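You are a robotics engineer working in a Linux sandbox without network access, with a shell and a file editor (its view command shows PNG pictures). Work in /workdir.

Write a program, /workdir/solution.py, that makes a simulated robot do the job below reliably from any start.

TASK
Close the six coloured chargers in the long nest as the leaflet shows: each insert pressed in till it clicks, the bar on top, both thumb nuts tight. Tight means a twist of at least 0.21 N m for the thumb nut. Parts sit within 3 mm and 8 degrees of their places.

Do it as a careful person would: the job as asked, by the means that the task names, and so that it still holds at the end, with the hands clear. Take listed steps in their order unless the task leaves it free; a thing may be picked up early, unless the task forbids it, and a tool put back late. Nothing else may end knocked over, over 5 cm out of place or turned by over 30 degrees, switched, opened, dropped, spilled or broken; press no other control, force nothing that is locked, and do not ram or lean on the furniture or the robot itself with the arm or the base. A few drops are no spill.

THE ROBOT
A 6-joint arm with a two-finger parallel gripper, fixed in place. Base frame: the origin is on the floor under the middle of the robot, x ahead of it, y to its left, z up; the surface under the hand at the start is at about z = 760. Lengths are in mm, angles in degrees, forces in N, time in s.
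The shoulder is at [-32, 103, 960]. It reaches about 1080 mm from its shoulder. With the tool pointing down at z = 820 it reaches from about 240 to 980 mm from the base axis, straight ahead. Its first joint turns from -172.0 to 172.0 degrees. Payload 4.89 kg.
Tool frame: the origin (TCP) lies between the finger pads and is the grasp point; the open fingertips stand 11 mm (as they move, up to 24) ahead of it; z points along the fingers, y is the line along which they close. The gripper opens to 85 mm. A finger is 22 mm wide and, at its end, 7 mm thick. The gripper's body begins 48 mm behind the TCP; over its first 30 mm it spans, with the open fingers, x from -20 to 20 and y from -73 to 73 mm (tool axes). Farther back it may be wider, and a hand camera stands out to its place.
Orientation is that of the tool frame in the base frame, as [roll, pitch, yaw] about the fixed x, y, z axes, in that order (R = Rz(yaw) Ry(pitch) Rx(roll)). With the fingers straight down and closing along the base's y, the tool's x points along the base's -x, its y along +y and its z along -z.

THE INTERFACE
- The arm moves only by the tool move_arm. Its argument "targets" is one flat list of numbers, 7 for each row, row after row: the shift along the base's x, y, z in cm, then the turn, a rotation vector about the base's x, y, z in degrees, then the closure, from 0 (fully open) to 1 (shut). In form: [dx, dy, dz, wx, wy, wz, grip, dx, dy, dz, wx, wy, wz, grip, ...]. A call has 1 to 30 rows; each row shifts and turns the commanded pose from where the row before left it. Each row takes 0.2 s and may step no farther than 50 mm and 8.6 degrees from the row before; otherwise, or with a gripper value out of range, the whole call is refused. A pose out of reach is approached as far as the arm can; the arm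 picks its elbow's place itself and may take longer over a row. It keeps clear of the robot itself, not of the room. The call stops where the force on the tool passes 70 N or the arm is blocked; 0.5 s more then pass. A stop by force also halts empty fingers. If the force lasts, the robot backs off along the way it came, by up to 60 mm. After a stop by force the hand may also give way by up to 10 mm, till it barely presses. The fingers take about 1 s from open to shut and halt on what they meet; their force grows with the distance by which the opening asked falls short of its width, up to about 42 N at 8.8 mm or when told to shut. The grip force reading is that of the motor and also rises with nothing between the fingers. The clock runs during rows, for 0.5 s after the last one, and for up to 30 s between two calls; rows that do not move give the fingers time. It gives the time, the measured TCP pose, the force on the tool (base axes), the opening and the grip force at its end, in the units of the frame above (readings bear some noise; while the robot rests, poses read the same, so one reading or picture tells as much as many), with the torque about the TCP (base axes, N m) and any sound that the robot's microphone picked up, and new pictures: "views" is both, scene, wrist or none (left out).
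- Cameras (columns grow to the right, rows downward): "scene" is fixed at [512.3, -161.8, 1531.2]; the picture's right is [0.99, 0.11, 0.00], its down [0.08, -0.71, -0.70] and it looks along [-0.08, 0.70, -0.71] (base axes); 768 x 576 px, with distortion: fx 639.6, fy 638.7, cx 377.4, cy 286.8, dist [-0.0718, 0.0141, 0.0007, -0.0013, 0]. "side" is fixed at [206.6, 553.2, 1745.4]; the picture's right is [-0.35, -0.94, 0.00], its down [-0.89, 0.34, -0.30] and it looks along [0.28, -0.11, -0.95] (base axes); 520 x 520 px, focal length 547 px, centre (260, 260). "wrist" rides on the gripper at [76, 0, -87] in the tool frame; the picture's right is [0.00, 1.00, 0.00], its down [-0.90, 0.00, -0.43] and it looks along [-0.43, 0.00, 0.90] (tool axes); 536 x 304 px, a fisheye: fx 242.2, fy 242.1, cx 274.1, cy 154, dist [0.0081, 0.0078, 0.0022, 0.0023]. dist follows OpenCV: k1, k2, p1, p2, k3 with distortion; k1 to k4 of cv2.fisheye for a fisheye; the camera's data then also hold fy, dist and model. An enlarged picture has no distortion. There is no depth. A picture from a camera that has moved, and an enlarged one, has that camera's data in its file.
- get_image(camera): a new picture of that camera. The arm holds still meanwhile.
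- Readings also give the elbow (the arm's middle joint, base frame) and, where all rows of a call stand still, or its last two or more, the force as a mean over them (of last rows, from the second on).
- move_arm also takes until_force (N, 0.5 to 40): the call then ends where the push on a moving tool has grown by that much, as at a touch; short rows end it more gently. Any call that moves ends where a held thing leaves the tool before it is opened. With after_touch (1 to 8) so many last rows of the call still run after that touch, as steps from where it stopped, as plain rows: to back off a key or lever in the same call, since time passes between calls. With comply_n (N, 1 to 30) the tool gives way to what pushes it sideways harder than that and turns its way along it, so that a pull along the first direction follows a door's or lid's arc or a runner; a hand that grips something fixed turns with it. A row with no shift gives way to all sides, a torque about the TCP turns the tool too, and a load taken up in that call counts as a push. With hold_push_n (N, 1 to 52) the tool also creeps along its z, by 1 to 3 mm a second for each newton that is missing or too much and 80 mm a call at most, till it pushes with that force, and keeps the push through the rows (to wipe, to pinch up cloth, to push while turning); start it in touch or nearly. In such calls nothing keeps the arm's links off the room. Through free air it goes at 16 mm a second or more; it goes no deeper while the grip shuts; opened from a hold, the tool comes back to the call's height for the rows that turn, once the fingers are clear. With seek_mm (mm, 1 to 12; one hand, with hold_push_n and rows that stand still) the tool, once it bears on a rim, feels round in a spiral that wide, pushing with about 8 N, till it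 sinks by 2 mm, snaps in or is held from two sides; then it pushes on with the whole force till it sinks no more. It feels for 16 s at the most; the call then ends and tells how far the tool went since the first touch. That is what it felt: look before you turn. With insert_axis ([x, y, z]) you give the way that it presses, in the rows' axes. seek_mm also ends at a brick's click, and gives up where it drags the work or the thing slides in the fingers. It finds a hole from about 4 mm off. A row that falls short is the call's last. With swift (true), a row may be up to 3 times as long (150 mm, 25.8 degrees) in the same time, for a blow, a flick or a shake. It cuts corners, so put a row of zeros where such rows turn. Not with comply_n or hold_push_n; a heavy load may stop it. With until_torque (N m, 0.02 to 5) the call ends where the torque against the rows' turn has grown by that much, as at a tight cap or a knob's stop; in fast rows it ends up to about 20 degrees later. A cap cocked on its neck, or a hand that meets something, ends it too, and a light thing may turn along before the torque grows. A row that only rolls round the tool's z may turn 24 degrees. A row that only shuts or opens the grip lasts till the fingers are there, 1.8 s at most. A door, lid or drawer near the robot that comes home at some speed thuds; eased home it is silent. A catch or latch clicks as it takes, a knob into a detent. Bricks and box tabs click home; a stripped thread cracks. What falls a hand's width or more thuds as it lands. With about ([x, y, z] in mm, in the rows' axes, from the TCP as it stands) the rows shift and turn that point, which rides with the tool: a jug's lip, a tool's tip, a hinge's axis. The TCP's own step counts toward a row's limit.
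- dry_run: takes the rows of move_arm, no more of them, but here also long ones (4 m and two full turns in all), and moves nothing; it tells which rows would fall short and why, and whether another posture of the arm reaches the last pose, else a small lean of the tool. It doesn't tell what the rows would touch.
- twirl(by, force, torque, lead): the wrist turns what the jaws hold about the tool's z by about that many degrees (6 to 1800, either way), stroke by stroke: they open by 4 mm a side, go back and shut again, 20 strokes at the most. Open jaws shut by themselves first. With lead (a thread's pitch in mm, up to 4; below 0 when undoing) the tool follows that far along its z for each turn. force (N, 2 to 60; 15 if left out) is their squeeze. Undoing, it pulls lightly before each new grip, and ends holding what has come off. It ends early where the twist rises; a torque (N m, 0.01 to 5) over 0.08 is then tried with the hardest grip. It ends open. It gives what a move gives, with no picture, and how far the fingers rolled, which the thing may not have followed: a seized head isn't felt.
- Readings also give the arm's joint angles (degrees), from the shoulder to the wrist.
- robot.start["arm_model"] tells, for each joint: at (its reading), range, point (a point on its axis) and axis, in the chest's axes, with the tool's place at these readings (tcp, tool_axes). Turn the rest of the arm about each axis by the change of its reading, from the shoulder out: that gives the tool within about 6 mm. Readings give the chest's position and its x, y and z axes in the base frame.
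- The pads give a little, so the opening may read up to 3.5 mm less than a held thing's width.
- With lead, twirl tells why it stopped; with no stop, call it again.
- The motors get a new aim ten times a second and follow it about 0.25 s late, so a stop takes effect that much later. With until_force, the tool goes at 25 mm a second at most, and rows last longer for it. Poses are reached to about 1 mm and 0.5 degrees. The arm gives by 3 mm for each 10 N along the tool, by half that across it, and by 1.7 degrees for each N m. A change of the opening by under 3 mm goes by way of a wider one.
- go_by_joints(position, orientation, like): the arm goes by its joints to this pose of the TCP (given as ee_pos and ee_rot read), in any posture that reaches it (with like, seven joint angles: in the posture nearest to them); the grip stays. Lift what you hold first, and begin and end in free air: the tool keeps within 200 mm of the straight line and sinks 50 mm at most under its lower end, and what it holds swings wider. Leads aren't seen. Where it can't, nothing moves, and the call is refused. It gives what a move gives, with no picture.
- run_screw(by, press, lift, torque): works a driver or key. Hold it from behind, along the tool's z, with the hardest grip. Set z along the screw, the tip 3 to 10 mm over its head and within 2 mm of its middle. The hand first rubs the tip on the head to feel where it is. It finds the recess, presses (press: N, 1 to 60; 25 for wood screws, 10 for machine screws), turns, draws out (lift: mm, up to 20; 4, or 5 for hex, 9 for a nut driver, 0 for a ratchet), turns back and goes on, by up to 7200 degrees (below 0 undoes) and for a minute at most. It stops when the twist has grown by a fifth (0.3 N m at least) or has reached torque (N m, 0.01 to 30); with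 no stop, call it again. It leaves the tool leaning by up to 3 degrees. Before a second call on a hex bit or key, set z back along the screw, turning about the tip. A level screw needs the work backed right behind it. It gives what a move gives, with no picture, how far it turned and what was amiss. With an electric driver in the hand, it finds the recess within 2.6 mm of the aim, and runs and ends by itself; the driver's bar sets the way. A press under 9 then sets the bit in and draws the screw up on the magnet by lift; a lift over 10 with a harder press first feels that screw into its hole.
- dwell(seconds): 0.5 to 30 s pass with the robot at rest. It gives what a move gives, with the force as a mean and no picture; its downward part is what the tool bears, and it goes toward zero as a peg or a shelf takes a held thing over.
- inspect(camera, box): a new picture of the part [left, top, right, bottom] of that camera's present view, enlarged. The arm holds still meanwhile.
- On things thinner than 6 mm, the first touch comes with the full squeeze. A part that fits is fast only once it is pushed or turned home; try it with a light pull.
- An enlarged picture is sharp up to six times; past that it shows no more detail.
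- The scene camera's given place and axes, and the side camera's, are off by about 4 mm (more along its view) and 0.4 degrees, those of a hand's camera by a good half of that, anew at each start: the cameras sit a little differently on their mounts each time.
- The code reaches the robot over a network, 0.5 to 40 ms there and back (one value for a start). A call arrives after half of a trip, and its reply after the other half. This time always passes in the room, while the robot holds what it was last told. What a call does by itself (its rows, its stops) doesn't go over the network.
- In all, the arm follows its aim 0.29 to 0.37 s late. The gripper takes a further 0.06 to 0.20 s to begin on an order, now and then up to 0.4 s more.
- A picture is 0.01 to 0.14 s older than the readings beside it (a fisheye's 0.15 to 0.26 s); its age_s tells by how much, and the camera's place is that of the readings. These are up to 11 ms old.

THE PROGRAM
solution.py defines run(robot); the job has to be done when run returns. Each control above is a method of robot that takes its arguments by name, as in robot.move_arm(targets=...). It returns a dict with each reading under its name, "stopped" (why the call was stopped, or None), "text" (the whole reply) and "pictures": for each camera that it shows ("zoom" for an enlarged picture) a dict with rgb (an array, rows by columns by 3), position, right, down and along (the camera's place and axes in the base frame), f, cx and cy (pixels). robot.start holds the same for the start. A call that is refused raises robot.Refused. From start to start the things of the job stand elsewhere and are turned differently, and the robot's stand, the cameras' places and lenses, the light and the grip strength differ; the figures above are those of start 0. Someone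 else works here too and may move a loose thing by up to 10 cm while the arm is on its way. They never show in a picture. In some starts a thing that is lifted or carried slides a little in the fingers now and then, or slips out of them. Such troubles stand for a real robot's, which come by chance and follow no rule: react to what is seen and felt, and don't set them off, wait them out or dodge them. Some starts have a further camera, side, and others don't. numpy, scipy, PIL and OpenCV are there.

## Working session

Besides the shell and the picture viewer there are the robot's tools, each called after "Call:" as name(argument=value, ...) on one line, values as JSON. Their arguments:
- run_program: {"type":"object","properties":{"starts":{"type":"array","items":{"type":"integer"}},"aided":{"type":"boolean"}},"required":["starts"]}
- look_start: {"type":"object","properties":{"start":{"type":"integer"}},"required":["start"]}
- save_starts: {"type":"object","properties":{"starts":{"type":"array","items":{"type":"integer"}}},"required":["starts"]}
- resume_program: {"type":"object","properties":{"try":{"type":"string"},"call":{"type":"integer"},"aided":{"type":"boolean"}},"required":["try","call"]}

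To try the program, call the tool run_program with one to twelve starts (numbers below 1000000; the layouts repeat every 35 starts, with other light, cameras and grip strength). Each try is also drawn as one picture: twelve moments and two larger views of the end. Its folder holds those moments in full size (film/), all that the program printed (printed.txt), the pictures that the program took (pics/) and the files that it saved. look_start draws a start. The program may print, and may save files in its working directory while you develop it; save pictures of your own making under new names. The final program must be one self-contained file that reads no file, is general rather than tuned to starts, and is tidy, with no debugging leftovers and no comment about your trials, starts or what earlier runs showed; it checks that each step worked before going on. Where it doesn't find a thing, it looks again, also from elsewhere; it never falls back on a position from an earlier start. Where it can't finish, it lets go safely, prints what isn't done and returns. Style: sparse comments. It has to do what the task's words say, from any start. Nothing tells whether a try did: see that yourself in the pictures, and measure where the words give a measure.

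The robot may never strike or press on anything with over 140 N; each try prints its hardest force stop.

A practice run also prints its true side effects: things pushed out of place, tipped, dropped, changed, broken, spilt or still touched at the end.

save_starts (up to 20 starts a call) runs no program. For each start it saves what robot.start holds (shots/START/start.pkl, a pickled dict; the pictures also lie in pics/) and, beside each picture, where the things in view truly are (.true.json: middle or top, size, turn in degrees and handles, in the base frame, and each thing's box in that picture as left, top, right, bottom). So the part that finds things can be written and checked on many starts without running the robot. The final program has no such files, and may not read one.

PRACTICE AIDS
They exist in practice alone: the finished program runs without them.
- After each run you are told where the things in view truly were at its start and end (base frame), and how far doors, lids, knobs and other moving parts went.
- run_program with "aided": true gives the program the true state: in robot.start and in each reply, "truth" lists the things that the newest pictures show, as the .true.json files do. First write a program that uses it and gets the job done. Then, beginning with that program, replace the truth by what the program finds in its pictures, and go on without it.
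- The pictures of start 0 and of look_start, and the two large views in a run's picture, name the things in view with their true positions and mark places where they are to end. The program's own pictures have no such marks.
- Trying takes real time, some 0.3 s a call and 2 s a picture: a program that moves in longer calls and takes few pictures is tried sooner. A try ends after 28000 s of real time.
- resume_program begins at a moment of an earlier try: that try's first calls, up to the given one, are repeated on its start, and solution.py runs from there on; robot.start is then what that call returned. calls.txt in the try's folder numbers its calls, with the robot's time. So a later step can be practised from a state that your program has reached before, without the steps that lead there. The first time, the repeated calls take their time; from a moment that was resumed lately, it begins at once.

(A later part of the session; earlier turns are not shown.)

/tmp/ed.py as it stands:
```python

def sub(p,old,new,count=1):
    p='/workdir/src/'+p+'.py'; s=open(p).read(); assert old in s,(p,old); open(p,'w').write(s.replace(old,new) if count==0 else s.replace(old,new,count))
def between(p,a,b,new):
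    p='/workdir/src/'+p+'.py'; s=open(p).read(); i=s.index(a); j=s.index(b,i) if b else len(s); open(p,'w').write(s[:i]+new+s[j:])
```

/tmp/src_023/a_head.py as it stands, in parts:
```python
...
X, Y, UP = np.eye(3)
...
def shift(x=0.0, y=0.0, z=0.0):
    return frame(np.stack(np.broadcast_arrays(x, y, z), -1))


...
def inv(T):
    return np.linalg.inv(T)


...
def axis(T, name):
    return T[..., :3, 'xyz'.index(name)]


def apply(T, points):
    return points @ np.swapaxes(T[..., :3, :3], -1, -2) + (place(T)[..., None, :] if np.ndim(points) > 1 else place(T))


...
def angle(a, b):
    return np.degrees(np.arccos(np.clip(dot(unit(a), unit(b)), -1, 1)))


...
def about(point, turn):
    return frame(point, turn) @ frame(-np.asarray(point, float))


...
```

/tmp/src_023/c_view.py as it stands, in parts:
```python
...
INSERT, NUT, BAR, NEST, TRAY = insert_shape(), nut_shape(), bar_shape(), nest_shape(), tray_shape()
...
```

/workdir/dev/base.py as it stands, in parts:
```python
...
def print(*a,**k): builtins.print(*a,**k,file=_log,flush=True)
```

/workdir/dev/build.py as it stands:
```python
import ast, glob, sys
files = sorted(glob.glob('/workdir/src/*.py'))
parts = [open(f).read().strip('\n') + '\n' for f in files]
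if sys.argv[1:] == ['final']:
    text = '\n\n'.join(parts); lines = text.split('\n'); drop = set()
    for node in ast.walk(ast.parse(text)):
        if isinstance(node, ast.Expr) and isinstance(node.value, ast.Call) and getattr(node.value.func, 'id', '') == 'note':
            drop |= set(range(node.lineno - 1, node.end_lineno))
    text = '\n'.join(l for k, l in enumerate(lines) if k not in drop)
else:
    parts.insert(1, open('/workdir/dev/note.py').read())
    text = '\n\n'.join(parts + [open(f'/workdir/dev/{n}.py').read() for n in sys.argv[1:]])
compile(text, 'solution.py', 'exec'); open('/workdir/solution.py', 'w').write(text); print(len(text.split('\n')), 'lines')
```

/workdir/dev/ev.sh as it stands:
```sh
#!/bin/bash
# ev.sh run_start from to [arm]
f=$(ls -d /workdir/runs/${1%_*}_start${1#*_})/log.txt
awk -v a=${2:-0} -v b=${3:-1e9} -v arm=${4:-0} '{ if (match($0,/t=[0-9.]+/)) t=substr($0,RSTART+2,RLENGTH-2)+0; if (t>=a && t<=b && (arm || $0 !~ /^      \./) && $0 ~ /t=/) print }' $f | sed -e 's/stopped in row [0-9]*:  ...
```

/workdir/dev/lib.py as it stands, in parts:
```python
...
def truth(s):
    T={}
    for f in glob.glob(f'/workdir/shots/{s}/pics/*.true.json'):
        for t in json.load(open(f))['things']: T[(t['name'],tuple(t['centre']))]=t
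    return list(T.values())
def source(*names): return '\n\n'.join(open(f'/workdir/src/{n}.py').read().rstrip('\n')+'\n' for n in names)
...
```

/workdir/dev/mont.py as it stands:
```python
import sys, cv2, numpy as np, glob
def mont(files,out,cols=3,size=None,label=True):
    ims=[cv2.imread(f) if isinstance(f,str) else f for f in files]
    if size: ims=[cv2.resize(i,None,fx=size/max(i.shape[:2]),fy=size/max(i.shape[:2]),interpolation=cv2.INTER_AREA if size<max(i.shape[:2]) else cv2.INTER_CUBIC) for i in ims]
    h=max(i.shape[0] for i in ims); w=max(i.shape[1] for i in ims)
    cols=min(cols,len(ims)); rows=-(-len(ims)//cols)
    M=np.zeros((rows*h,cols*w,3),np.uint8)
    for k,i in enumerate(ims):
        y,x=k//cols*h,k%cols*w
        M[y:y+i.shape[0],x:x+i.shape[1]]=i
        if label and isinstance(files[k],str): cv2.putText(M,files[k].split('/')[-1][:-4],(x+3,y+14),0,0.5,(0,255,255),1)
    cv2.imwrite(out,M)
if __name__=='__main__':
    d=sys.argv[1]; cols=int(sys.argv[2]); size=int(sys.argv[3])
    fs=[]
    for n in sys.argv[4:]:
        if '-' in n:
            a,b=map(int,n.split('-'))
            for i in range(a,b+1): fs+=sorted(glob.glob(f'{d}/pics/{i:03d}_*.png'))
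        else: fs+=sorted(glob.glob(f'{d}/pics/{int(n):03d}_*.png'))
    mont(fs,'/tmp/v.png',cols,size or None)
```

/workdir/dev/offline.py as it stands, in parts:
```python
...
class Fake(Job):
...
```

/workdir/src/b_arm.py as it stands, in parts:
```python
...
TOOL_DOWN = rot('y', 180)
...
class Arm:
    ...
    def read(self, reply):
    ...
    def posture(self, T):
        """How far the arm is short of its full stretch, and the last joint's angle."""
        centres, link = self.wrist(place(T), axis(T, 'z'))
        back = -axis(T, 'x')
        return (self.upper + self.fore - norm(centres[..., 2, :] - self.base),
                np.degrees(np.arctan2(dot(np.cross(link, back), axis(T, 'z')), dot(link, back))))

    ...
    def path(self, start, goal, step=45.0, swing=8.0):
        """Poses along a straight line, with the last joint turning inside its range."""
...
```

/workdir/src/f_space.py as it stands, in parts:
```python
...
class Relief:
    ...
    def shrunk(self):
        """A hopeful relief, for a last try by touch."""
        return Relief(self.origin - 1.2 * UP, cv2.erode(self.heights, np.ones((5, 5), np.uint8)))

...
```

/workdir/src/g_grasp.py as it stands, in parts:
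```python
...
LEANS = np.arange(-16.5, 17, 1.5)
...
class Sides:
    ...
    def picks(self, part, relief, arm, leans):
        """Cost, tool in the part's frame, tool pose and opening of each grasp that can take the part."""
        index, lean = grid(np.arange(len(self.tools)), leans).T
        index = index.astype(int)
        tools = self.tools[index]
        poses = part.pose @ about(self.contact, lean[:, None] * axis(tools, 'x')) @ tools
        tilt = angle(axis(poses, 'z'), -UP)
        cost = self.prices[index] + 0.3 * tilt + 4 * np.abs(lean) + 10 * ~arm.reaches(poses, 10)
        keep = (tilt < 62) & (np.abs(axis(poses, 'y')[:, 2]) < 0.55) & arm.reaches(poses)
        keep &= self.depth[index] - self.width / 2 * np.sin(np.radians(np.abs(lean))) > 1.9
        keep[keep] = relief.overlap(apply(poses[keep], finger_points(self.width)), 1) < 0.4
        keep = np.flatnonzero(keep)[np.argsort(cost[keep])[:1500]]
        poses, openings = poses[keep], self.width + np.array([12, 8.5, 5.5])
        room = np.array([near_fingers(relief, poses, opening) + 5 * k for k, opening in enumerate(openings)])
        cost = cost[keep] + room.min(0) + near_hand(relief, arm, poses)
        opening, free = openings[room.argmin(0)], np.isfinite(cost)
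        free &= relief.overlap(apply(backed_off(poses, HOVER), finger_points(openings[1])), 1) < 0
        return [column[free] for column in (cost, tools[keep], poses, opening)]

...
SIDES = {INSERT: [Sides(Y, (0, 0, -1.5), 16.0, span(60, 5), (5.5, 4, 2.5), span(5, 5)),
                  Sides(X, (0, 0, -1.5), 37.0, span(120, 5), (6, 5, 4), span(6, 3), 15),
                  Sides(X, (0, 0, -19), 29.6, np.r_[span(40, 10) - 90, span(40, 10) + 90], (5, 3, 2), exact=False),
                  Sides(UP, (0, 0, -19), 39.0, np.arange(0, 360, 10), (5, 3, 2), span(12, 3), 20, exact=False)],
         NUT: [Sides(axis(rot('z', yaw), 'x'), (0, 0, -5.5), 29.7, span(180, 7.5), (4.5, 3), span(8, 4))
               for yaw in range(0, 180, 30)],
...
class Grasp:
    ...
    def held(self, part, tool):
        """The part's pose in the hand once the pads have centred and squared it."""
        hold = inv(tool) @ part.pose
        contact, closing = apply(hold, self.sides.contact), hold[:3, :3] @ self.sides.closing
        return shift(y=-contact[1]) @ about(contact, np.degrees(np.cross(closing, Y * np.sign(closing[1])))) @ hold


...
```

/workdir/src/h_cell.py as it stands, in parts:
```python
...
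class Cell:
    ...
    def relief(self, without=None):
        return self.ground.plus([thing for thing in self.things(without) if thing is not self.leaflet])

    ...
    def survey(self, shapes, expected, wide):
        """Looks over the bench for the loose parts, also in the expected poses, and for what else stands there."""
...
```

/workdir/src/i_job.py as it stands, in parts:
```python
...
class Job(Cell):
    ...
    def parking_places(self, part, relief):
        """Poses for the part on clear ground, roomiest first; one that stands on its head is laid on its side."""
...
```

```bash
cd /workdir; W=200 dev/ev.sh 023_18 | grep -n -i -E "bar|park" | head -20; cat > /tmp/b18.py <<'EOF'
import sys; sys.path.insert(0,'/workdir/dev'); sys.argv=sys.argv[:1]
exec(open('/workdir/dev/offline.py').read().split("if __name__")[0])
j=Fake('023_start18'); j.survey({BAR,NUT},[],False)
bar=[t for t in j.loose if t.shape is BAR][0]
print(apply(inv(j.tray.pose),bar.middle), angle(axis(bar.pose,'z'),UP), apply(inv(j.tray.pose),j.arm.base), bar.score, [(t.shape.name,apply(inv(j.tray.pose),t.middle).round()) for t in j.loose])
pickle.dump((j.ground.origin,j.ground.heights,j.tray.pose,j.nest.pose,j.leaflet.pose,[(t.shape.name,t.pose,t.score) for t in j.loose]),open('/tmp/b18.pkl','wb'))
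room=j.relief(bar)
for name,r in (('room',room),('shrunk',room.shrunk())):
  for lean in LEANS:
    c,t,p,o=SIDES[BAR][0].picks(bar,r,j.arm,[lean]); print(name,lean,len(c),c.min() if len(c) else None, j.arm.posture(p)[0].max() if len(c) else None)
print(j.parking_places(bar,room).shape)
EOF
python3 /tmp/b18.py
```

```text
79:t=458 park 2 26.71 0.0 35.1 [455.66 573.53 767.93]
83:t=492 park 2 0.77 0.0 41.6 [455.66 573.53 768.21]
87:t=521 park 2 0.7 0.0 41.6 [455.66 573.53 767.94]
105:t=667 park 2 16.23 0.0 41.6 [429.87 578.87 768.01]
116:t=749 [063] study bar 0.97 [801.75 629.21 790.25] 0.26 | truth clamp bar [ 0.75 0.21 -1.75] yaw -45.0 tilt 0
117:t=749 TROUBLE no bar was found that can be taken
118:t=768 [064] survey [('thumb nut', 0.79, ([-156., -33., 5.])), ('thumb nut', 0.68, ([161., -59., 7.])), ('bar', 0.97, ([-0., 66., 3.]))]
119:t=784 [065] study bar 0.98 [801.64 629.03 789.14] 0.26 | truth clamp bar [ 0.64 0.03 -2.86] yaw -45.0 tilt 0
120:t=784 TROUBLE no bar was found that can be taken
121:t=820 [066] survey [('thumb nut', 0.82, ([-156., -33., 5.])), ('thumb nut', 0.67, ([161., -59., 7.])), ('bar', 0.97, ([-0., 66., 4.]))]
122:t=842 [067] study bar 0.98 [801.58 628.93 789.65] 0.06 | truth clamp bar [ 0.58 -0.07 -2.35] yaw -45.0 tilt 0
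123:t=842 park 0 103.37 12.0 38.0 [759.43 586.15 799.26]
124:t=845 [068] last look 0.97 [ 0.36 0.01 -0.08] | truth clamp bar [ 0.88 -0.04 -2.43] yaw -45.0 tilt 0
126:t=863 [069] study bar 0.96 [759.78 587.32 791.48] 0.48 | truth clamp bar [ 0.78 0.32 -2.52] yaw -45.0 tilt 0
127:t=863 direct bar 0 10.14 0.48 0.0 38.0
128:t=866 [070] last look 0.97 [-0.25 -0. 0.14] | truth clamp bar [ 0.56 0.29 -2.39] yaw -45.0 tilt 0
130:t=878 [071] hold 0.7 [-0. -0.11 -0.15] [ 0.02 -0.02 0.03] | truth clamp bar [-0.55 -0.46 -2.64] yaw 140.0 tilt 1
[ 0.02 66.12  3.38] 0.08428397255966052 [ -79.98 -903.06  172.73] 0.976846117306813 [('bar', array([ 0., 66.,  3.])), ('thumb nut', array([-156.,  -33.,    5.])), ('thumb nut', array([161., -59.,   7.])), ('thumb nut', array([115., -63.,   7.])), ('thumb nut', array([-25., -74.,   7.]))]
room -16.5 0 None None
room -15.0 0 None None
room -13.5 0 None None
room -12.0 2 103.37318623817879 5.0805978039172714
room -10.5 0 None None
room -9.0 0 None None
room -7.5 0 None None
room -6.0 0 None None
room -4.5 0 None None
room -3.0 0 None None
room -1.5 0 None None
room 0.0 0 None None
room 1.5 0 None None
room 3.0 0 None None
room 4.5 0 None None
room 6.0 0 None None
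room 7.5 0 None None
room 9.0 0 None None
room 10.5 0 None None
room 12.0 2 103.37318623817879 5.080597803917385
room 13.5 0 None None
room 15.0 0 None None
room 16.5 0 None None
shrunk -16.5 0 None None
shrunk -15.0 0 None None
shrunk -13.5 6 99.82318465096054 11.568004377559532
shrunk -12.0 6 78.37318623817879 5.0805978039172714
shrunk -10.5 0 None None
shrunk -9.0 0 None None
shrunk -7.5 0 None None
shrunk -6.0 0 None None
shrunk -4.5 0 None None
shrunk -3.0 0 None None
shrunk -1.5 0 None None
shrunk 0.0 0 None None
shrunk 1.5 0 None None
shrunk 3.0 0 None None
shrunk 4.5 0 None None
shrunk 6.0 0 None None
shrunk 7.5 0 None None
shrunk 9.0 0 None None
shrunk 10.5 0 None None
shrunk 12.0 6 78.37318623817879 5.080597803917385
shrunk 13.5 6 99.82318465096054 11.568004377559532
shrunk 15.0 0 None None
shrunk 16.5 0 None None
(12, 4, 4)
```

```bash
cd /workdir; W=220 dev/ev.sh 023_18 842 864 1; W=220 dev/ev.sh 023_18 863 900 0; python3 - <<'EOF'
import sys; sys.path.insert(0,'/workdir/dev')
from lib import *
L=pickle.load(open('/workdir/dev/layouts.pkl','rb')); print(type(L)); print(L if not isinstance(L,(list,dict)) else (list(L.items())[:1] if isinstance(L,dict) else L[:1]))
EOF
```

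```text
t=842 [067] study bar 0.98 [801.58 628.93 789.65] 0.06 | truth clamp bar [ 0.58 -0.07 -2.35] yaw -45.0 tilt 0
t=842 park 0 103.37 12.0 38.0 [759.43 586.15 799.26]
 . t=844.9 [794.8, 623.1, 841.7] [-168.1, 0.4, -45.0] err [0.18 1.07 0.06] F [0.4, 0.1, 0.5] w 38.0 
t=845 [068] last look 0.97 [ 0.36 0.01 -0.08] | truth clamp bar [ 0.88 -0.04 -2.43] yaw -45.0 tilt 0
 . t=846.4 [796.7, 623.6, 832.7] [-168.1, 0.4, -45.0] err [ 0.38 0.27 -0.04] F [-0.5, -0.2, 0.0] w 38.0 
 . t=848.0 [798.6, 625.9, 815.2] [-168.1, 0.3, -45.0] err [-0.55 -0.25 1.08] F [0.8, 1.2, 1.1] w 38.0 
 . t=849.2 [798.2, 625.5, 815.2] [-168.1, 0.3, -45.0] err [-0.91 -0.63 0.48] F [-1.5, -1.7, 3.9] w 26.8 
t=849 gripped [-0.91 -0.63 1.04] 26.8
 . t=850.2 [795.6, 621.6, 841.0] [-168.1, 0.3, -45.0] err [ 0.59 -0.43 -1.12] F [0.2, -0.2, -2.8] w 26.8 
 . t=851.7 [755.7, 585.2, 842.3] [-167.9, -0.2, -45.0] err [-0.41 1.77 -0.62] F [0.1, -0.2, -3.0] w 26.8 
 . t=854.4 [755.9, 583.7, 817.2] [-168.0, 0.1, -45.0] err [-0.21 0.27 11.28] F [-0.7, -0.1, -1.6] w 26.8 TOUCH
 . t=855.6 [755.8, 583.9, 817.2] [-167.9, -0.4, -45.0] err [-0.3 0.48 -0.05] F [0.4, -0.2, 0.1] w 37.3 
 . t=856.6 [750.0, 577.4, 857.3] [-167.9, -0.4, -45.0] err [-0.1 -0.02 0.95] F [-0.1, -0.5, 0.6] w 37.3 
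 . t=860.2 [657.6, 661.2, 954.9] [-178.9, -1.6, 20.9] err [ 0.3 0.38 -0.35] F [-0.1, 0.0, 0.2] w 37.3 
 . t=862.8 [745.7, 463.0, 933.3] [-169.5, -17.5, 4.3] err [-0.7 -0.42 0.45] F [-0.3, 0.6, 0.2] w 37.3 
t=863 [069] study bar 0.96 [759.78 587.32 791.48] 0.48 | truth clamp bar [ 0.78 0.32 -2.52] yaw -45.0 tilt 0
t=863 direct bar 0 10.14 0.48 0.0 38.0
t=863 [069] study bar 0.96 [759.78 587.32 791.48] 0.48 | truth clamp bar [ 0.78 0.32 -2.52] yaw -45.0 tilt 0
t=863 direct bar 0 10.14 0.48 0.0 38.0
t=866 [070] last look 0.97 [-0.25 -0. 0.14] | truth clamp bar [ 0.56 0.29 -2.39] yaw -45.0 tilt 0
t=870 gripped [ 0.5 -0.24 0.78] 26.0
t=878 [071] hold 0.7 [-0. -0.11 -0.15] [ 0.02 -0.02 0.03] | truth clamp bar [-0.55 -0.46 -2.64] yaw 140.0 tilt 1
t=883 lowered (0, 0) 3 -2.43 [0.55 0.25]
t=888 [072] confirm 0.89 [('ye
t=899 [073] study thumb nut 0.8 [621.07 668.92 792.28] 1.23 | truth thumb nut [ 0.07 -0.08 -0.72] yaw -45.0 tilt 0
t=899 direct thumb nut 1 0 0.37 1.23 0.0 41.7
<class 'dict'>
[((343.4, 433.6), (0, array([577.79, 546.21]), [{'name': 'closing nest', 'centre': [338.0, 483.0, 806.0], 'size': [330.0, 70.0, 93.0], 'yaw': -26.0, 'tilt': 0, 'foot_top_z': [760.0, 853.0], 'box': [217, 254, 415, 390]}, {'name': 'blue casing', 'centre': [703.0, 316.0, 788.0], 'size': [37.0, 20.0, 57.0], 'yaw': 126.0, 'tilt': 0, 'foot_top_z': [760.0, 817.0], 'box': [546, 409, 577, 449]}, {'name': 'red casing', 'centre': [439.0, 712.0, 788.0], 'size': [37.0, 20.0, 57.0], 'yaw': -119.0, 'tilt': 0, 'foot_top_z': [760.0, 817.0], 'box': [382, 210, 400, 242]}, {'name': 'yellow casing', 'centre': [515.0, 516.0, 793.0], 'size': [37.0, 20.0, 57.0], 'yaw': 45.0, 'tilt': 0, 'foot_top_z': [765.0, 822.0], 'box': [416, 290, 440, 322]}, {'name': 'yellow casing', 'centre': [612.0, 419.0, 793.0], 'size': [37.0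, 20.0, 57.0], 'yaw': 45.0, 'tilt': 0, 'foot_top_z': [765.0, 822.0], 'box': [478, 343, 506, 377]}, {'name': 'blue casing', 'centre': [482.0, 549.0, 793.0], 'size': [37.0, 20.0, 57.0], 'yaw': 45.0, 'tilt': 0, 'foot_top_z': [765.0, 822.0], 'box': [397, 274, 420, 306]}, {'name': 'red casing', 'centre': [547.0, 484.0, 793.0], 'size': [37.0, 20.0, 57.0], 'yaw': 45.0, 'tilt': 0, 'foot_top_z': [765.0, 822.0], 'box': [436, 307, 461, 340]}, {'name': 'clamp bar', 'centre': [624.0, 593.0, 792.0], 'size': [320.0, 26.0, 12.0], 'yaw': -45.0, 'tilt': 0, 'foot_top_z': [786.0, 798.0], 'box': [425, 227, 579, 346]}, {'name': 'power insert', 'centre': [669.0, 649.0, 767.0], 'size': [38.0, 16.0, 40.0], 'yaw': 144.0, 'tilt': 87, 'foot_top_z': [758.0, 777.0], 'box': [507, 258, 535, 283]}, {'name': 'power insert', 'centre': [529.0, 595.0, 789.0], 'size': [38.0, 16.0, 40.0], 'yaw': 45.0, 'tilt': 0, 'foot_top_z': [769.0, 809.0], 'box': [430, 263, 449, 285]}, {'name': 'power insert', 'centre': [561.0, 563.0, 789.0], 'size': [38.0, 16.0, 40.0], 'yaw': 45.0, 'tilt': 0, 'foot_top_z': [769.0, 809.0], 'box': [449, 278, 468, 301]}, {'name': 'power insert', 'centre': [595.0, 343.0, 767.0], 'size': [38.0, 16.0, 40.0], 'yaw': 38.0, 'tilt': 87, 'foot_top_z': [758.0, 777.0], 'box': [460, 402, 496, 435]}, {'name': 'power insert', 'centre': [626.0, 498.0, 789.0], 'size': [38.0, 16.0, 40.0], 'yaw': 45.0, 'tilt': 0, 'foot_top_z': [769.0, 809.0], 'box': [490, 311, 511, 335]}, {'name': 'power insert', 'centre': [659.0, 465.0, 789.0], 'size': [38.0, 16.0, 40.0], 'yaw': 45.0, 'tilt': 0, 'foot_top_z': [769.0, 809.0], 'box': [512, 329, 534, 353]}, {'name': 'thumb nut', 'centre': [414.0, 590.0, 796.0], 'size': [30.0, 30.0, 16.0], 'yaw': 100.0, 'tilt': 0, 'foot_top_z': [788.0, 804.0], 'box': [359, 261, 377, 279]}, {'name':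 'thumb nut', 'centre': [665.0, 413.0, 793.0], 'size': [30.0, 30.0, 16.0], 'yaw': -45.0, 'tilt': 0, 'foot_top_z': [785.0, 801.0], 'box': [517, 359, 540, 381]}]))]
```

```bash
cd /workdir; cat > /tmp/r1.py <<'EOF'
import sys,re,time; sys.path.insert(0,'/workdir/dev')
from lib import *
def note(*a,**k): pass
exec(source('a_head','b_arm'))
class R: pass
for s in (0,18):
    rb=R(); rb.start=pickle.load(open(f'/workdir/shots/{s}/start.pkl','rb')); a=Arm(rb)
    print(a.base,a.upper,a.fore,a.offset,a.knuckle,a.hand)
    for x in (900,920,940,960,980): print(x,a.posture(shift(x,0,820)@TOOL_DOWN))
for s in range(20):
    rb=R(); rb.start=pickle.load(open(f'/workdir/shots/{s}/start.pkl','rb')); a=Arm(rb)
    T=truth(s); b=[t for t in T if t['name']=='clamp bar']
    far=sorted([(round(float(a.posture(shift(t['centre'][0],t['centre'][1],t['foot_top_z'][1]+15)@TOOL_DOWN)[0])),t['name'][:9]) for t in T])[:3]
    print(s,a.base.round(),b[0]['centre'] if b else None,b[0]['yaw'] if b else None,far)
EOF
python3 /tmp/r1.py
```

```text
[ 60.    0.  960.2] 425.0285542885513 392.0088871281532 134.00851963708374 99.99569381421804 242.00000251751237
900 (np.float64(80.72031721947474), np.float64(-9.179846170208549))
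920 (np.float64(60.656309552067796), np.float64(-8.96458054889918))
940 (np.float64(40.59409469091588), np.float64(-8.759218722305771))
960 (np.float64(20.53363759822514), np.float64(-8.563090032956737))
980 (np.float64(0.4748979302659109), np.float64(-8.375583257750232))
[ 60.1  -0.1 959.9] 425.0193162999262 392.02515064869186 134.002601998224 99.94998971712883 242.0099956171624
900 (np.float64(80.7385236076758), np.float64(-9.173717862047145))
920 (np.float64(60.675644736331606), np.float64(-8.958569346447876))
940 (np.float64(40.614500654063136), np.float64(-8.753320467596074))
960 (np.float64(20.555060705736196), np.float64(-8.557300766051595))
980 (np.float64(0.497288498330704), np.float64(-8.369899206607295))
0 [ 60.   0. 960.] [624.0, 593.0, 792.0] -45.0 [(34, 'power ins'), (103, 'clamp bar'), (112, 'red casin')]
1 [ 60.  -0. 960.] [660.0, 582.0, 794.0] 137.0 [(85, 'clamp bar'), (117, 'blue casi'), (155, 'power ins')]
2 [ 60.  -0. 960.] [695.0, 593.0, 792.0] -45.0 [(-1, 'power ins'), (0, 'power ins'), (52, 'clamp bar')]
3 [ 60.  -0. 960.] [695.0, 664.0, 792.0] -45.0 [(-70, 'power ins'), (-62, 'power ins'), (-4, 'blue casi')]
4 [ 60.   0. 960.] [695.0, 664.0, 792.0] -45.0 [(-60, 'power ins'), (-55, 'power ins'), (-52, 'power ins')]
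5 [ 60.   0. 960.] [649.0, 621.0, 792.0] -44.0 [(-11, 'red casin'), (-7, 'power ins'), (13, 'power ins')]
6 [ 60.   0. 960.] [766.0, 381.0, 792.0] -45.0 [(71, 'power ins'), (120, 'clamp bar'), (138, 'power ins')]
7 [ 60.   0. 960.] [601.0, 768.0, 794.0] 127.0 [(-18, 'clamp bar'), (35, 'power ins'), (46, 'power ins')]
8 [ 60.   0. 960.] [624.0, 664.0, 792.0] -45.0 [(-3, 'power ins'), (50, 'clamp bar'), (58, 'power ins')]
9 [ 60.   0. 960.] [659.0, 629.0, 792.0] -45.0 [(42, 'power ins'), (53, 'clamp bar'), (116, 'power ins')]
10 [ 60.   0. 960.] [695.0, 593.0, 792.0] -45.0 [(-18, 'power ins'), (-6, 'power ins'), (53, 'clamp bar')]
11 [ 60.  -0. 960.] [695.0, 523.0, 792.0] -45.0 [(27, 'blue casi'), (39, 'power ins'), (99, 'clamp bar')]
12 [ 60.  -0. 960.] [730.0, 558.0, 792.0] -45.0 [(-1, 'power ins'), (50, 'clamp bar'), (73, 'power ins')]
13 [ 60.   0. 960.] [624.0, 593.0, 792.0] -45.0 [(37, 'power ins'), (38, 'power ins'), (47, 'power ins')]
14 [ 60.  -0. 960.] [660.0, 558.0, 792.0] -45.0 [(50, 'power ins'), (52, 'power ins'), (102, 'clamp bar')]
15 [ 60.   0. 960.] [730.0, 699.0, 792.0] -45.0 [(-102, 'power ins'), (-47, 'clamp bar'), (-21, 'blue casi')]
16 [ 60.  -0. 960.] [730.0, 629.0, 792.0] -45.0 [(-60, 'power ins'), (2, 'clamp bar'), (33, 'red casin')]
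17 [ 60.   0. 960.] [730.0, 629.0, 792.0] -45.0 [(-62, 'power ins'), (-45, 'power ins'), (2, 'clamp bar')]
18 [ 60.  -0. 960.] [801.0, 629.0, 792.0] -45.0 [(-104, 'red casin'), (-51, 'clamp bar'), (-4, 'power ins')]
19 [ 60.   0. 960.] [659.0, 629.0, 792.0] -45.0 [(5, 'power ins'), (53, 'clamp bar'), (72, 'power ins')]
```

```bash
cd /workdir; python3 - <<'EOF'
exec(open('/tmp/ed.py').read())
sub('g_grasp','''        tools = self.tools[index]
        poses = part.pose @ about(self.contact, lean[:, None] * axis(tools, 'x')) @ tools
''','''        tools = about(self.contact, lean[:, None] * axis(self.tools[index], 'x')) @ self.tools[index]
        poses = part.pose @ tools
''')
sub('g_grasp','''        """The part's pose in the hand once the pads have centred and squared it."""''','''        """The part's pose in the hand once the pads have centred it and squared it about the tool's axis."""''')
sub('g_grasp','''np.degrees(np.cross(closing, Y * np.sign(closing[1])))) @ hold''','''UP * np.degrees(closing[0] * np.sign(closing[1]))) @ hold''')
EOF
python3 - <<'EOF'
import numpy as np
c=np.array([0.1,0.99,0.05]); print(np.cross(c,[0,1,0]), c[0]); c=np.array([0.1,-0.99,0.05]); print(np.cross(c,[0,-1,0]), -c[0])
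EOF
python3 dev/build.py; python3 dev/offline.py 023_18
```

```text
[-0.05  0.    0.1 ] 0.1
[ 0.05  0.   -0.1 ] -0.1
1662 lines
023_18 survey 42s [('red', 0.69), ('yel', 0.68), ('ins', 0.67), ('ins', 0.49), ('ins', 0.44), ('ins', 0.31), ('ins', 0.27)] 15
     direct red casing 2 1 36.1 35.2 49.5 cpu 0.2
     park 2 19.4 66.2 2.4 35.1 [375.48 566.19 768.01] cpu 3.4
     direct insert 5 1 46.8 32.6 49.0 cpu 0.2
     look round [-242.    3.  -20.]
     park 3 97.9 144.6 9.8 44.5 [423.91 569.41 768.18] cpu 4.8
     direct insert 6 1 46.7 37.3 49.0 cpu 0.3
     park 0 107.0 117.0 12.1 38.0 [759.32 586.28 799.58] cpu 0.3
```

Call:
run_program(starts=[4,15,18,8], aided=true)

```text
start 4: the program ran to its end; ended at 1604 s after 533 calls; force stops 0; side effects: none; picture: runs/024_start4/film.png
truly, at the start (base frame, mm): closing nest middle [527.0, 472.0, 806.0], turned -33.0 degrees; blue casing middle [728.0, 420.0, 788.0], turned -65.0 degrees; red casing middle [520.0, 652.0, 793.0], turned 45.0 degrees; yellow casing middle [585.0, 587.0, 793.0], turned 45.0 degrees; yellow casing middle [683.0, 489.0, 793.0], turned 45.0 degrees; blue casing middle [553.0, 619.0, 793.0], turned 45.0 degrees; red casing middle [618.0, 554.0, 793.0], turned 45.0 degrees; clamp bar middle [695.0, 664.0, 792.0], turned -45.0 degrees; power insert middle [650.0, 777.0, 778.0], turned -24.0 degrees; power insert middle [600.0, 666.0, 789.0], turned 45.0 degrees; power insert middle [714.0, 723.0, 767.0], turned -148.0 degrees; power insert middle [538.0, 807.0, 767.0], turned 67.0 degrees; power insert middle [697.0, 569.0, 789.0], turned 45.0 degrees; power insert middle [836.0, 599.0, 779.0], turned 124.0 degrees; thumb nut middle [515.0, 704.0, 793.0],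 turned -45.0 degrees; thumb nut middle [742.0, 553.0, 796.0], turned 117.0 degrees
truly, at the end (base frame, mm): closing nest middle [527.0, 472.0, 806.0], turned -33.0 degrees; blue casing middle [575.0, 441.0, 796.0], turned 57.0 degrees; red casing middle [478.0, 502.0, 796.0], turned 57.0 degrees; yellow casing middle [543.0, 461.0, 796.0], turned 58.0 degrees; yellow casing middle [511.0, 482.0, 796.0], turned 57.0 degrees; blue casing middle [447.0, 524.0, 796.0], turned 56.0 degrees; red casing middle [607.0, 420.0, 796.0], turned 56.0 degrees; clamp bar middle [526.0, 472.0, 835.0], turned 147.0 degrees; power insert middle [478.0, 502.0, 808.0], turned 57.0 degrees; power insert middle [607.0, 420.0, 808.0], turned 56.0 degrees; power insert middle [575.0, 441.0, 808.0], turned 58.0 degrees; power insert middle [543.0, 461.0, 808.0], turned 58.0 degrees; power insert middle [511.0, 482.0, 808.0], turned 57.0 degrees; power insert middle [447.0, 524.0, 808.0], turned 55.0 degrees; thumb nut middle [646.0, 395.0, 849.0], turned -102.0 degrees; thumb nut middle [408.0, 549.0, 849.0], turned -69.0 degrees
Looking again: the insert is no longer there
Done: six chargers closed and clamped.

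start 15: the program ran to its end; ended at 1353 s after 477 calls; force stops 0; side effects: none; picture: runs/024_start15/film.png
truly, at the start (base frame, mm): closing nest middle [588.0, 445.0, 806.0], turned -50.0 degrees; blue casing middle [686.0, 557.0, 793.0], turned 45.0 degrees; red casing middle [556.0, 687.0, 793.0], turned 45.0 degrees; yellow casing middle [621.0, 622.0, 793.0], turned 45.0 degrees; yellow casing middle [670.0, 498.0, 788.0], turned 150.0 degrees; blue casing middle [528.0, 820.0, 770.0], turned -117.0 degrees; red casing middle [727.0, 424.0, 788.0], turned 121.0 degrees; clamp bar middle [730.0, 699.0, 792.0], turned -45.0 degrees; power insert middle [602.0, 734.0, 789.0], turned 45.0 degrees; power insert middle [556.0, 571.0, 767.0], turned 132.0 degrees; power insert middle [747.0, 761.0, 767.0], turned -154.0 degrees; power insert middle [700.0, 636.0, 789.0], turned 45.0 degrees; power insert middle [733.0, 604.0, 789.0], turned 45.0 degrees; power insert middle [765.0, 571.0, 789.0], turned 45.0 degrees; thumb nut middle [550.0, 740.0, 793.0], turned -45.0 degrees; thumb nut middle [798.0, 543.0, 796.0], turned 28.0 degrees
truly, at the end (base frame, mm): closing nest middle [588.0, 445.0, 806.0], turned -50.0 degrees; blue casing middle [526.0, 517.0, 796.0], turned 40.0 degrees; red casing middle [552.0, 489.0, 796.0], turned 40.0 degrees; yellow casing middle [600.0, 430.0, 796.0], turned 40.0 degrees; yellow casing middle [575.0, 459.0, 796.0], turned 40.0 degrees; blue casing middle [625.0, 401.0, 796.0], turned -140.0 degrees; red casing middle [648.0, 372.0, 796.0], turned 39.0 degrees; clamp bar middle [587.0, 445.0, 835.0], turned 130.0 degrees; power insert middle [648.0, 372.0, 808.0], turned 39.0 degrees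; power insert middle [552.0, 489.0, 808.0], turned 39.0 degrees; power insert middle [526.0, 517.0, 808.0], turned 41.0 degrees; power insert middle [625.0, 401.0, 808.0], turned 41.0 degrees; power insert middle [575.0, 459.0, 808.0], turned 39.0 degrees; power insert middle [600.0, 430.0, 808.0], turned 39.0 degrees; thumb nut middle [679.0, 336.0, 849.0], turned -125.0 degrees; thumb nut middle [497.0, 554.0, 849.0], turned 8.0 degrees
Looking again: stopped in row 11: the held thing left the tool; the commanded pose is now the measured one
Done: six chargers closed and clamped.

start 18: the program ran to its end; ended at 1370 s after 530 calls; force stops 0; side effects: none; picture: runs/024_start18/film.png
truly, at the start (base frame, mm): closing nest middle [643.0, 416.0, 806.0], turned -40.0 degrees; blue casing middle [757.0, 486.0, 793.0], turned 45.0 degrees; red casing middle [854.0, 645.0, 788.0], turned 99.0 degrees; yellow casing middle [692.0, 552.0, 793.0], turned 45.0 degrees; yellow casing middle [789.0, 454.0, 793.0], turned 45.0 degrees; blue casing middle [659.0, 584.0, 793.0], turned 45.0 degrees; red casing middle [724.0, 519.0, 793.0], turned 45.0 degrees; clamp bar middle [801.0, 629.0, 792.0], turned -45.0 degrees; power insert middle [586.0, 755.0, 767.0], turned 100.0 degrees; power insert middle [706.0, 631.0, 789.0], turned 45.0 degrees; power insert middle [609.0, 573.0, 779.0], turned 125.0 degrees; power insert middle [771.0, 566.0, 789.0], turned 45.0 degrees; power insert middle [818.0, 361.0, 767.0], turned -99.0 degrees; power insert middle [836.0, 501.0, 789.0], turned 45.0 degrees; thumb nut middle [621.0, 669.0, 793.0], turned -45.0 degrees; thumb nut middle [827.0, 426.0, 796.0], turned -132.0 degrees
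truly, at the end (base frame, mm): closing nest middle [643.0, 416.0, 806.0], turned -40.0 degrees; blue casing middle [686.0, 379.0, 796.0], turned 50.0 degrees; red casing middle [601.0, 454.0, 796.0], turned -130.0 degrees; yellow casing middle [656.0, 403.0, 796.0], turned 49.0 degrees; yellow casing middle [628.0, 428.0, 796.0], turned 48.0 degrees; blue casing middle [571.0, 478.0, 796.0], turned 49.0 degrees; red casing middle [716.0, 354.0, 796.0], turned 50.0 degrees; clamp bar middle [644.0, 416.0, 835.0], turned 140.0 degrees; power insert middle [601.0, 454.0, 808.0], turned 49.0 degrees; power insert middle [716.0, 354.0, 808.0], turned 50.0 degrees; power insert middle [628.0, 428.0, 808.0], turned 49.0 degrees; power insert middle [656.0, 403.0, 808.0], turned 49.0 degrees; power insert middle [571.0, 478.0, 808.0], turned 50.0 degrees; power insert middle [686.0, 379.0, 808.0], turned 50.0 degrees; thumb nut middle [535.0, 508.0, 849.0], turned 127.0 degrees; thumb nut middle [751.0, 324.0, 849.0], turned 162.0 degrees
Looking again: no bar was found that can be taken
Looking again: no bar was found that can be taken
solution.py:749: RuntimeWarning: invalid value encountered in divide
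  return total / np.float32(100 * len(points))
Done: six chargers closed and clamped.

start 8: the program ran to its end; ended at 1686 s after 612 calls; force stops 0; side effects: none; picture: runs/024_start8/film.png
truly, at the start (base frame, mm): closing nest middle [414.0, 468.0, 806.0], turned -47.0 degrees; blue casing middle [580.0, 522.0, 793.0], turned 45.0 degrees; red casing middle [448.0, 563.0, 788.0], turned -31.0 degrees; yellow casing middle [515.0, 587.0, 793.0], turned 45.0 degrees; yellow casing middle [584.0, 428.0, 788.0], turned 158.0 degrees; blue casing middle [612.0, 488.0, 793.0], turned -135.0 degrees; red casing middle [614.0, 364.0, 788.0], turned 69.0 degrees; clamp bar middle [624.0, 664.0, 792.0], turned -45.0 degrees; power insert middle [455.0, 770.0, 767.0], turned 148.0 degrees; power insert middle [408.0, 599.0, 767.0], turned 58.0 degrees; power insert middle [507.0, 480.0, 767.0], turned -116.0 degrees; power insert middle [681.0, 684.0, 779.0], turned 72.0 degrees; power insert middle [626.0, 569.0, 789.0], turned 45.0 degrees; power insert middle [659.0, 536.0, 789.0], turned 45.0 degrees; thumb nut middle [424.0, 685.0, 796.0], turned 170.0 degrees; thumb nut middle [665.0, 484.0, 793.0], turned -45.0 degrees
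truly, at the end (base frame, mm): closing nest middle [414.0, 468.0, 806.0], turned -47.0 degrees; blue casing middle [454.0, 427.0, 796.0], turned 43.0 degrees; red casing middle [375.0, 509.0, 796.0], turned -137.0 degrees; yellow casing middle [401.0, 483.0, 796.0], turned 43.0 degrees; yellow casing middle [426.0, 453.0, 796.0], turned 43.0 degrees; blue casing middle [350.0, 537.0, 796.0], turned -137.0 degrees; red casing middle [479.0, 399.0, 796.0], turned 43.0 degrees; clamp bar middle [415.0, 468.0, 835.0], turned 133.0 degrees; power insert middle [375.0, 509.0, 808.0], turned 43.0 degrees; power insert middle [401.0, 483.0, 808.0], turned 42.0 degrees; power insert middle [426.0, 453.0, 808.0], turned 44.0 degrees; power insert middle [350.0, 537.0, 808.0], turned 42.0 degrees; power insert middle [454.0, 427.0, 808.0], turned 42.0 degrees; power insert middle [479.0, 399.0, 808.0], turned 42.0 degrees; thumb nut middle [511.0, 364.0, 849.0], turned 91.0 degrees; thumb nut middle [318.0, 572.0, 849.0], turned -179.0 degrees
Looking again: the insert is no longer there
Looking again: no insert was found that can be taken
Looking again: no insert was found that can be taken
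solution.py:749: RuntimeWarning: invalid value encountered in divide
  return total / np.float32(100 * len(points))
Looking again: the thumb nut 1 is not tight
Done: six chargers closed and clamped.
```

```bash
cd /workdir; cp -r src /tmp/src_024; for r in 024_4 024_15 024_18 024_8; do echo == $r; W=200 dev/ev.sh $r | grep -E "TROUBLE|park|look round|survey|seek" | cut -c1-230; done
```

```text
== 024_4
t=42 [003] survey [('bar', 0.98, ([-0., 66., 3.])), ('yellow casing', 0.89, ([116., -66., 5.])), ('red casing', 0.86, ([-115., -66., 4.])), ('thumb nut', 0.84, ([112., 21., 6.])), ('blue casing', 0.84
t=507 [049] look round
t=507 park 3 37.96 85.24 19.94 51.0 [274.25 647. 767.66]
t=616 [057] look round
t=632 [058] look round
t=632 park 3 58.13 105.29 9.39 47.5 [277.77 633.97 768.14]
t=673 TROUBLE the insert is no longer there
t=695 [062] survey [('bar', 0.98, ([-0., 66., 3.])), ('thumb nut', 0.86, ([112., 21., 7.])), ('thumb nut', 0.8, ([-156., -33., 4.])), ('insert', 0.59, ([-270., -231., -20.])), ('thumb nut', 0.39, ([ 3
t=732 park 2 1.78 48.89 2.97 41.6 [278. 634.4 767.98]
t=768 park 2 1.89 48.97 3.15 41.6 [274.49 647.42 768.21]
t=803 park 2 1.74 48.9 2.9 41.6 [278. 634.39 768.05]
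t=839 park 2 1.82 48.94 3.03 41.6 [493.38 313.35 768.15]
== 024_15
t=42 [003] survey [('bar', 0.97, ([-0., 66., 3.])), ('thumb nut', 0.9, ([158., 3., 6.])), ('insert', 0.9, ([-114., -0., 1.])), ('insert', 0.89, ([22., 0., 1.])), ('red casing', 0.85, ([-114., -66., 5.
t=262 park 2 47.39 91.61 10.65 69.0 [337.6 679.04 770.46]
t=533 park 3 98.12 144.93 30.19 51.0 [388.9 636.61 767.65]
t=621 park 2 9.36 49.18 7.26 41.6 [389.04 636.58 770.73]
t=668 TROUBLE stopped in row 11: the held thing left the tool; the commanded pose is now the measured one
t=688 [058] survey [('bar', 0.96, ([-0., 66., 3.])), ('thumb nut', 0.89, ([158., 3., 6.])), ('thumb nut', 0.84, ([-156., -33., 5.])), ('insert', 0.65, ([-291., -212., -20.])), ('insert', 0.34, ([-46.,
t=721 park 2 1.64 48.33 2.74 41.6 [335.05 661.89 767.99]
t=821 [066] look round
t=821 park 0 103.72 103.78 13.28 38.0 [633.16 601.92 799.75]
== 024_18
t=44 [003] survey [('bar', 0.98, ([ 0., 66., 3.])), ('yellow casing', 0.88, ([115., -66., 5.])), ('insert', 0.87, ([-68., 1., 1.])), ('blue casing', 0.82, ([-69., -66., 5.])), ('red casing', 0.82, ([ 
t=512 park 2 19.51 66.26 2.52 35.1 [523.17 327.82 768.17]
t=644 [063] look round
t=644 park 1 19.41 66.7 7.34 49.0 [403.82 594.82 768.09]
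t=743 [070] look round
t=743 TROUBLE no bar was found that can be taken
t=763 [071] survey [('bar', 0.97, ([-0., 66., 3.])), ('thumb nut', 0.8, ([-156., -33., 5.])), ('thumb nut', 0.73, ([161., -59., 7.]))]
t=791 [073] look round
t=791 TROUBLE no bar was found that can be taken
t=828 [074] survey [('bar', 0.97, ([-0., 66., 3.])), ('thumb nut', 0.83, ([-156., -33., 5.])), ('thumb nut', 0.66, ([161., -59., 7.]))]
t=857 park 0 126.88 136.91 11.88 38.0 [759.35 586.07 799.42]
t=1144 seek stopped in row 2: it sank and bears again, or is held from two sides; the commanded pose is now the measured one
== 024_8
t=40 [003] survey [('bar', 0.97, ([-0., 66., 2.])), ('blue casing', 0.87, ([115., -67., 5.])), ('blue casing', 0.81, ([ 69., -66., 5.])), ('yellow casing', 0.79, ([-23., -66., 5.])), ('insert', 0.78, 
t=443 park 3 50.96 98.23 10.77 51.0 [204.11 644.57 768.03]
t=542 park 2 8.99 56.25 2.49 41.6 [567.2 217.59 767.99]
t=582 TROUBLE the insert is no longer there
t=604 [051] survey [('bar', 0.97, ([-0., 66., 3.])), ('thumb nut', 0.79, ([156., -33., 4.])), ('thumb nut', 0.72, ([-157., -61., 7.])), ('insert', 0.55, ([-241., 80., -10.])), ('insert', 0.44, ([-107.
t=640 park 3 26.59 75.83 2.65 51.0 [303.41 406.48 768.16]
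t=823 [070] look round
t=840 [071] look round
t=840 TROUBLE no insert was found that can be taken
t=863 [072] survey [('bar', 0.97, ([-0., 66., 3.])), ('thumb nut', 0.79, ([156., -33., 5.])), ('thumb nut', 0.72, ([-157., -61., 8.])), ('insert', 0.46, ([-324., 93., -9.])), ('insert', 0.41, ([-241.,
t=970 [082] look round
t=970 TROUBLE no insert was found that can be taken
t=1010 [083] survey [('bar', 0.97, ([ 0., 66., 3.])), ('thumb nut', 0.75, ([156., -33., 5.])), ('thumb nut', 0.72, ([-157., -61., 7.])), ('insert', 0.53, ([ 350., -313., -20.])), ('thumb nut', 0.41, (
t=1047 park 3 34.07 83.42 10.11 51.0 [529.68 210.98 767.76]
t=1373 TROUBLE the thumb nut 1 is not tight
t=1393 [097] survey [('thumb nut', 0.67, ([-157., -61., 7.])), ('thumb nut', 0.63, ([-153., -214., 69.]))]
t=1431 seek stopped in row 2: it sank and bears again, or is held from two sides; the commanded pose is now the measured one
```

View /workdir/runs/024_start8/film.png

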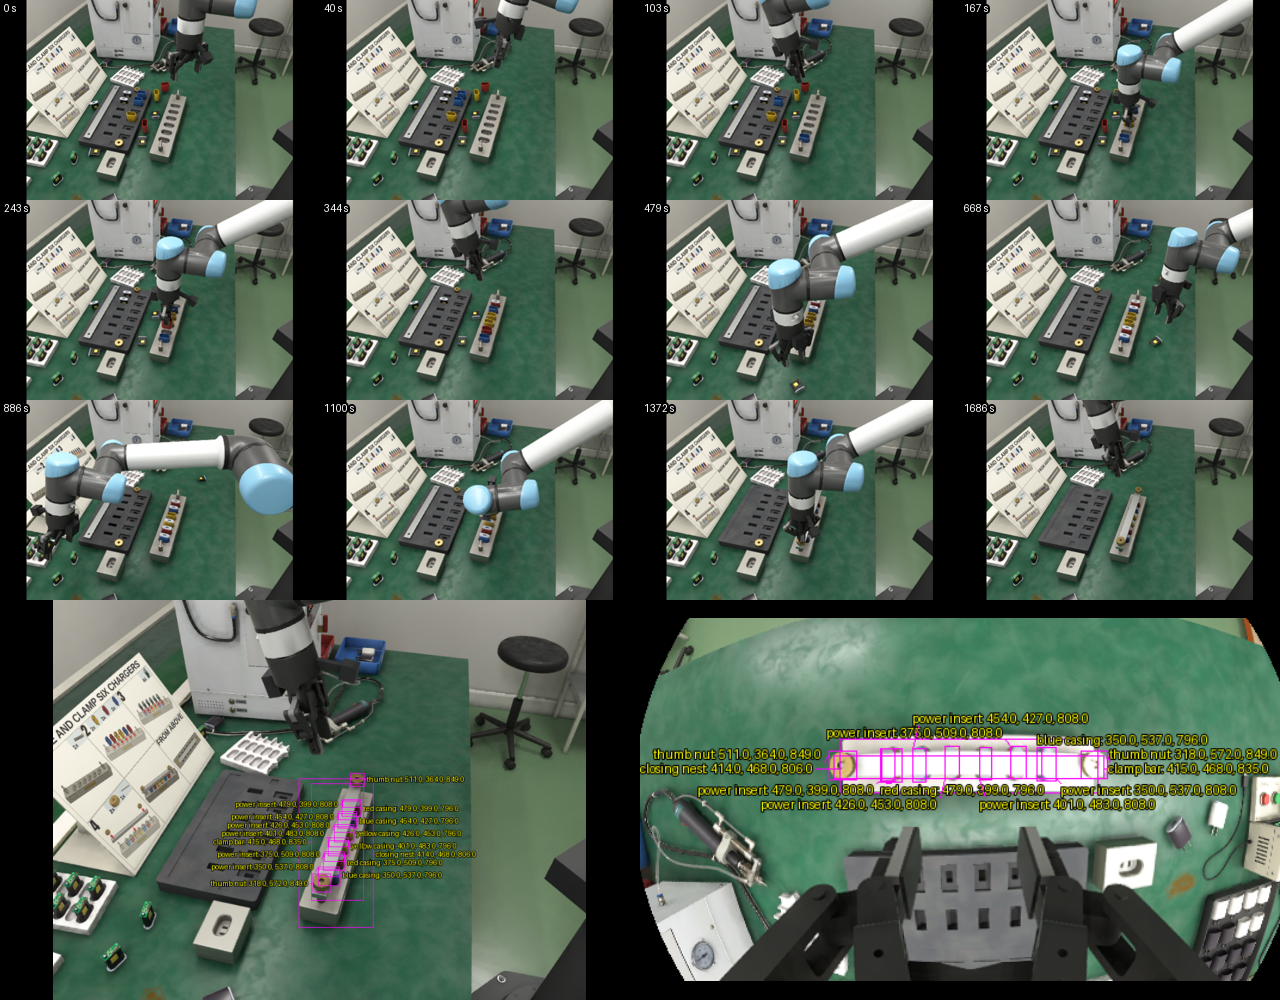

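```bash
cd /workdir; W=190 dev/ev.sh 024_4 600 900; echo; W=190 dev/ev.sh 024_8 520 660
```

```text
t=601 [056] study insert 0.56 [537.45 807.31 766.38] 87.19 | truth ins [-0.55 0.31 -0.62] yaw 67.0 tilt 87
t=616 [057] look round
t=632 [058] look round
t=632 park 3 58.13 105.29 9.39 47.5 [277.77 633.97 768.14]
t=646 [059] last look 0.54 [-0.08 0.07 0.01] | truth ins [-0.62 0.4 -0.65] yaw 67.0 tilt 87
t=651 gripped [0.14 0.4 0.55] 36.5
t=669 [060] study insert 0.57 [293.8 645.9 766.29] 86.82 | truth ins [-0.2 -0.1 -0.71] yaw 125.0 tilt 87
t=669 direct insert 4 1 49.55 46.84 49.0
t=673 [061] last look 0.19 [ 0.07 -0.11 0.12] | truth ins [-0.12 -0.22 -0.72] yaw 125.0 tilt 87
t=673 TROUBLE the insert is no longer there
t=695 [062] survey [('bar', 0.98, ([-0., 66., 3.])), ('thumb nut', 0.86, ([112., 21., 7.])), ('thumb nut', 0.8, ([-156., -33., 4.])), ('insert', 0.59, ([-270., -231., -20.])), ('thumb nut', 
t=723 [063] study insert 0.63 [533.65 845.31 779.66] 179.73 | truth thumb nut [ 18.65 141.31 -13.34] yaw -45.0 tilt 0
t=732 [064] study insert 0.58 [294.02 645.98 766.38] 87.03 | truth ins [ 0.02 -0.02 -0.62] yaw 125.0 tilt 87
t=732 park 2 1.78 48.89 2.97 41.6 [278. 634.4 767.98]
t=739 [065] last look 0.53 [ 0.08 -0.06 -0.02] | truth ins [ 0.1 -0.08 -0.61] yaw 125.0 tilt 87
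t=743 gripped [-0.96 0.62 0.66] 32.7
t=759 [066] study insert 0.66 [533.57 845.28 779.51] 179.73 | truth thumb nut [ 18.57 141.28 -13.49] yaw -45.0 tilt 0
t=768 [067] study insert 0.58 [293.54 646.32 766.27] 86.92 | truth ins [-0.46 0.32 -0.73] yaw 125.0 tilt 87
t=768 park 2 1.89 48.97 3.15 41.6 [274.49 647.42 768.21]
t=774 [068] last look 0.57 [ 0.09 -0. 0.05] | truth ins [-0.38 0.33 -0.62] yaw 125.0 tilt 87
t=778 gripped [ 0.09 -0.95 -0.33] 32.6
t=795 [069] study insert 0.66 [533.48 845.33 779.39] 179.74 | truth thumb nut [ 18.48 141.33 -13.61] yaw -45.0 tilt 0
t=803 [070] study insert 0.55 [294.69 645.54 766. ] 87.19 | truth ins [-0.31 0.54 -1. ] yaw 85.0 tilt 87
t=803 park 2 1.74 48.9 2.9 41.6 [278. 634.39 768.05]
t=810 [071] last look 0.39 [ 0. -0.11 -0.04] | truth ins [-0.31 0.46 -1.01] yaw 85.0 tilt 87
t=814 gripped [ 0.26 -0.11 0.75] 33.0
t=831 [072] study insert 0.65 [533.48 845.24 779.83] 179.74 | truth thumb nut [ 18.48 141.24 -13.17] yaw -45.0 tilt 0
t=839 [073] study insert 0.57 [293.82 645.53 766.42] 87.09 | truth ins [-0.18 0.53 -0.58] yaw 125.0 tilt 87
t=839 park 2 1.82 48.94 3.03 41.6 [493.38 313.35 768.15]
t=846 [074] last look 0.54 [ 0.04 -0.17 -0.07] | truth ins [-0.14 0.37 -0.64] yaw 125.0 tilt 87
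t=851 gripped [ 0.22 0.2 -0.52] 33.0
t=872 [075] study insert 0.58 [512.64 313.51 766.25] 87.06 | truth ins [-0.36 0.51 -0.75] yaw 90.0 tilt 87
t=872 direct insert 4 1 49.62 57.06 49.0
t=881 [076] last look 0.49 [0.06 0.08 0.04] | truth ins [-0.3 0.59 -0.67] yaw 90.0 tilt 87
t=885 gripped [0.28 0.62 0.65] 36.9
t=891 [077] hold 0.79 [ 1.3 -0.12 2.27] [-0.82 0.25 1.35] | truth ins [-0.83 0.71 -1.52] yaw 57.0 tilt 1
t=900 lowered (0, 0) 3 3.32 [ 0.82 -0.27]

t=520 [045] confirm 0.94 [('bl
t=531 [046] study insert 0.71 [463.13 845.11 779.33] 179.97 | truth thumb nut [ 39.13 160.11 -16.67] yaw 170.0 tilt 0
t=542 [047] study insert 0.63 [506.58 480.3 765.98] 87.53 | truth ins [-0.42 0.3 -1.02] yaw -116.0 tilt 87
t=542 park 2 8.99 56.25 2.49 41.6 [567.2 217.59 767.99]
t=554 [048] last look 0.77 [-0.05 0.04 -0.12] | truth ins [-0.47 0.33 -1.13] yaw -116.0 tilt 87
t=559 gripped [ 0.16 -0.14 -0.23] 33.1
t=576 [049] study insert 0.67 [577.27 234.29 766.18] 87.7 | truth ins [ 0.27 -0.71 -0.82] yaw -31.0 tilt 87
t=576 direct insert 4 1 47.31 42.7 49.0
t=582 [050] last look 0.0 [ 0. -0. 0.] | truth ins [-26.73 86.28 -0.81] yaw -20.0 tilt 87
t=582 TROUBLE the insert is no longer there
t=604 [051] survey [('bar', 0.97, ([-0., 66., 3.])), ('thumb nut', 0.79, ([156., -33., 4.])), ('thumb nut', 0.72, ([-157., -61., 7.])), ('insert', 0.55, ([-241., 80., -10.])), ('insert', 0.4
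t=631 [052] study insert 0.66 [463.12 845.06 778.96] 179.87 | truth thumb nut [ 39.12 160.06 -17.04] yaw 170.0 tilt 0
t=640 [053] study insert 0.62 [408.48 598.43 765.86] 87.44 | truth ins [ 0.48 -0.57 -1.14] yaw 58.0 tilt 87
t=640 park 3 26.59 75.83 2.65 51.0 [303.41 406.48 768.16]
t=649 [054] last look 0.54 [0.05 0.02 0.05] | truth ins [ 0.52 -0.58 -1.11] yaw 58.0 tilt 87
t=654 gripped [ 0.42 -0.18 0.22] 39.6
```

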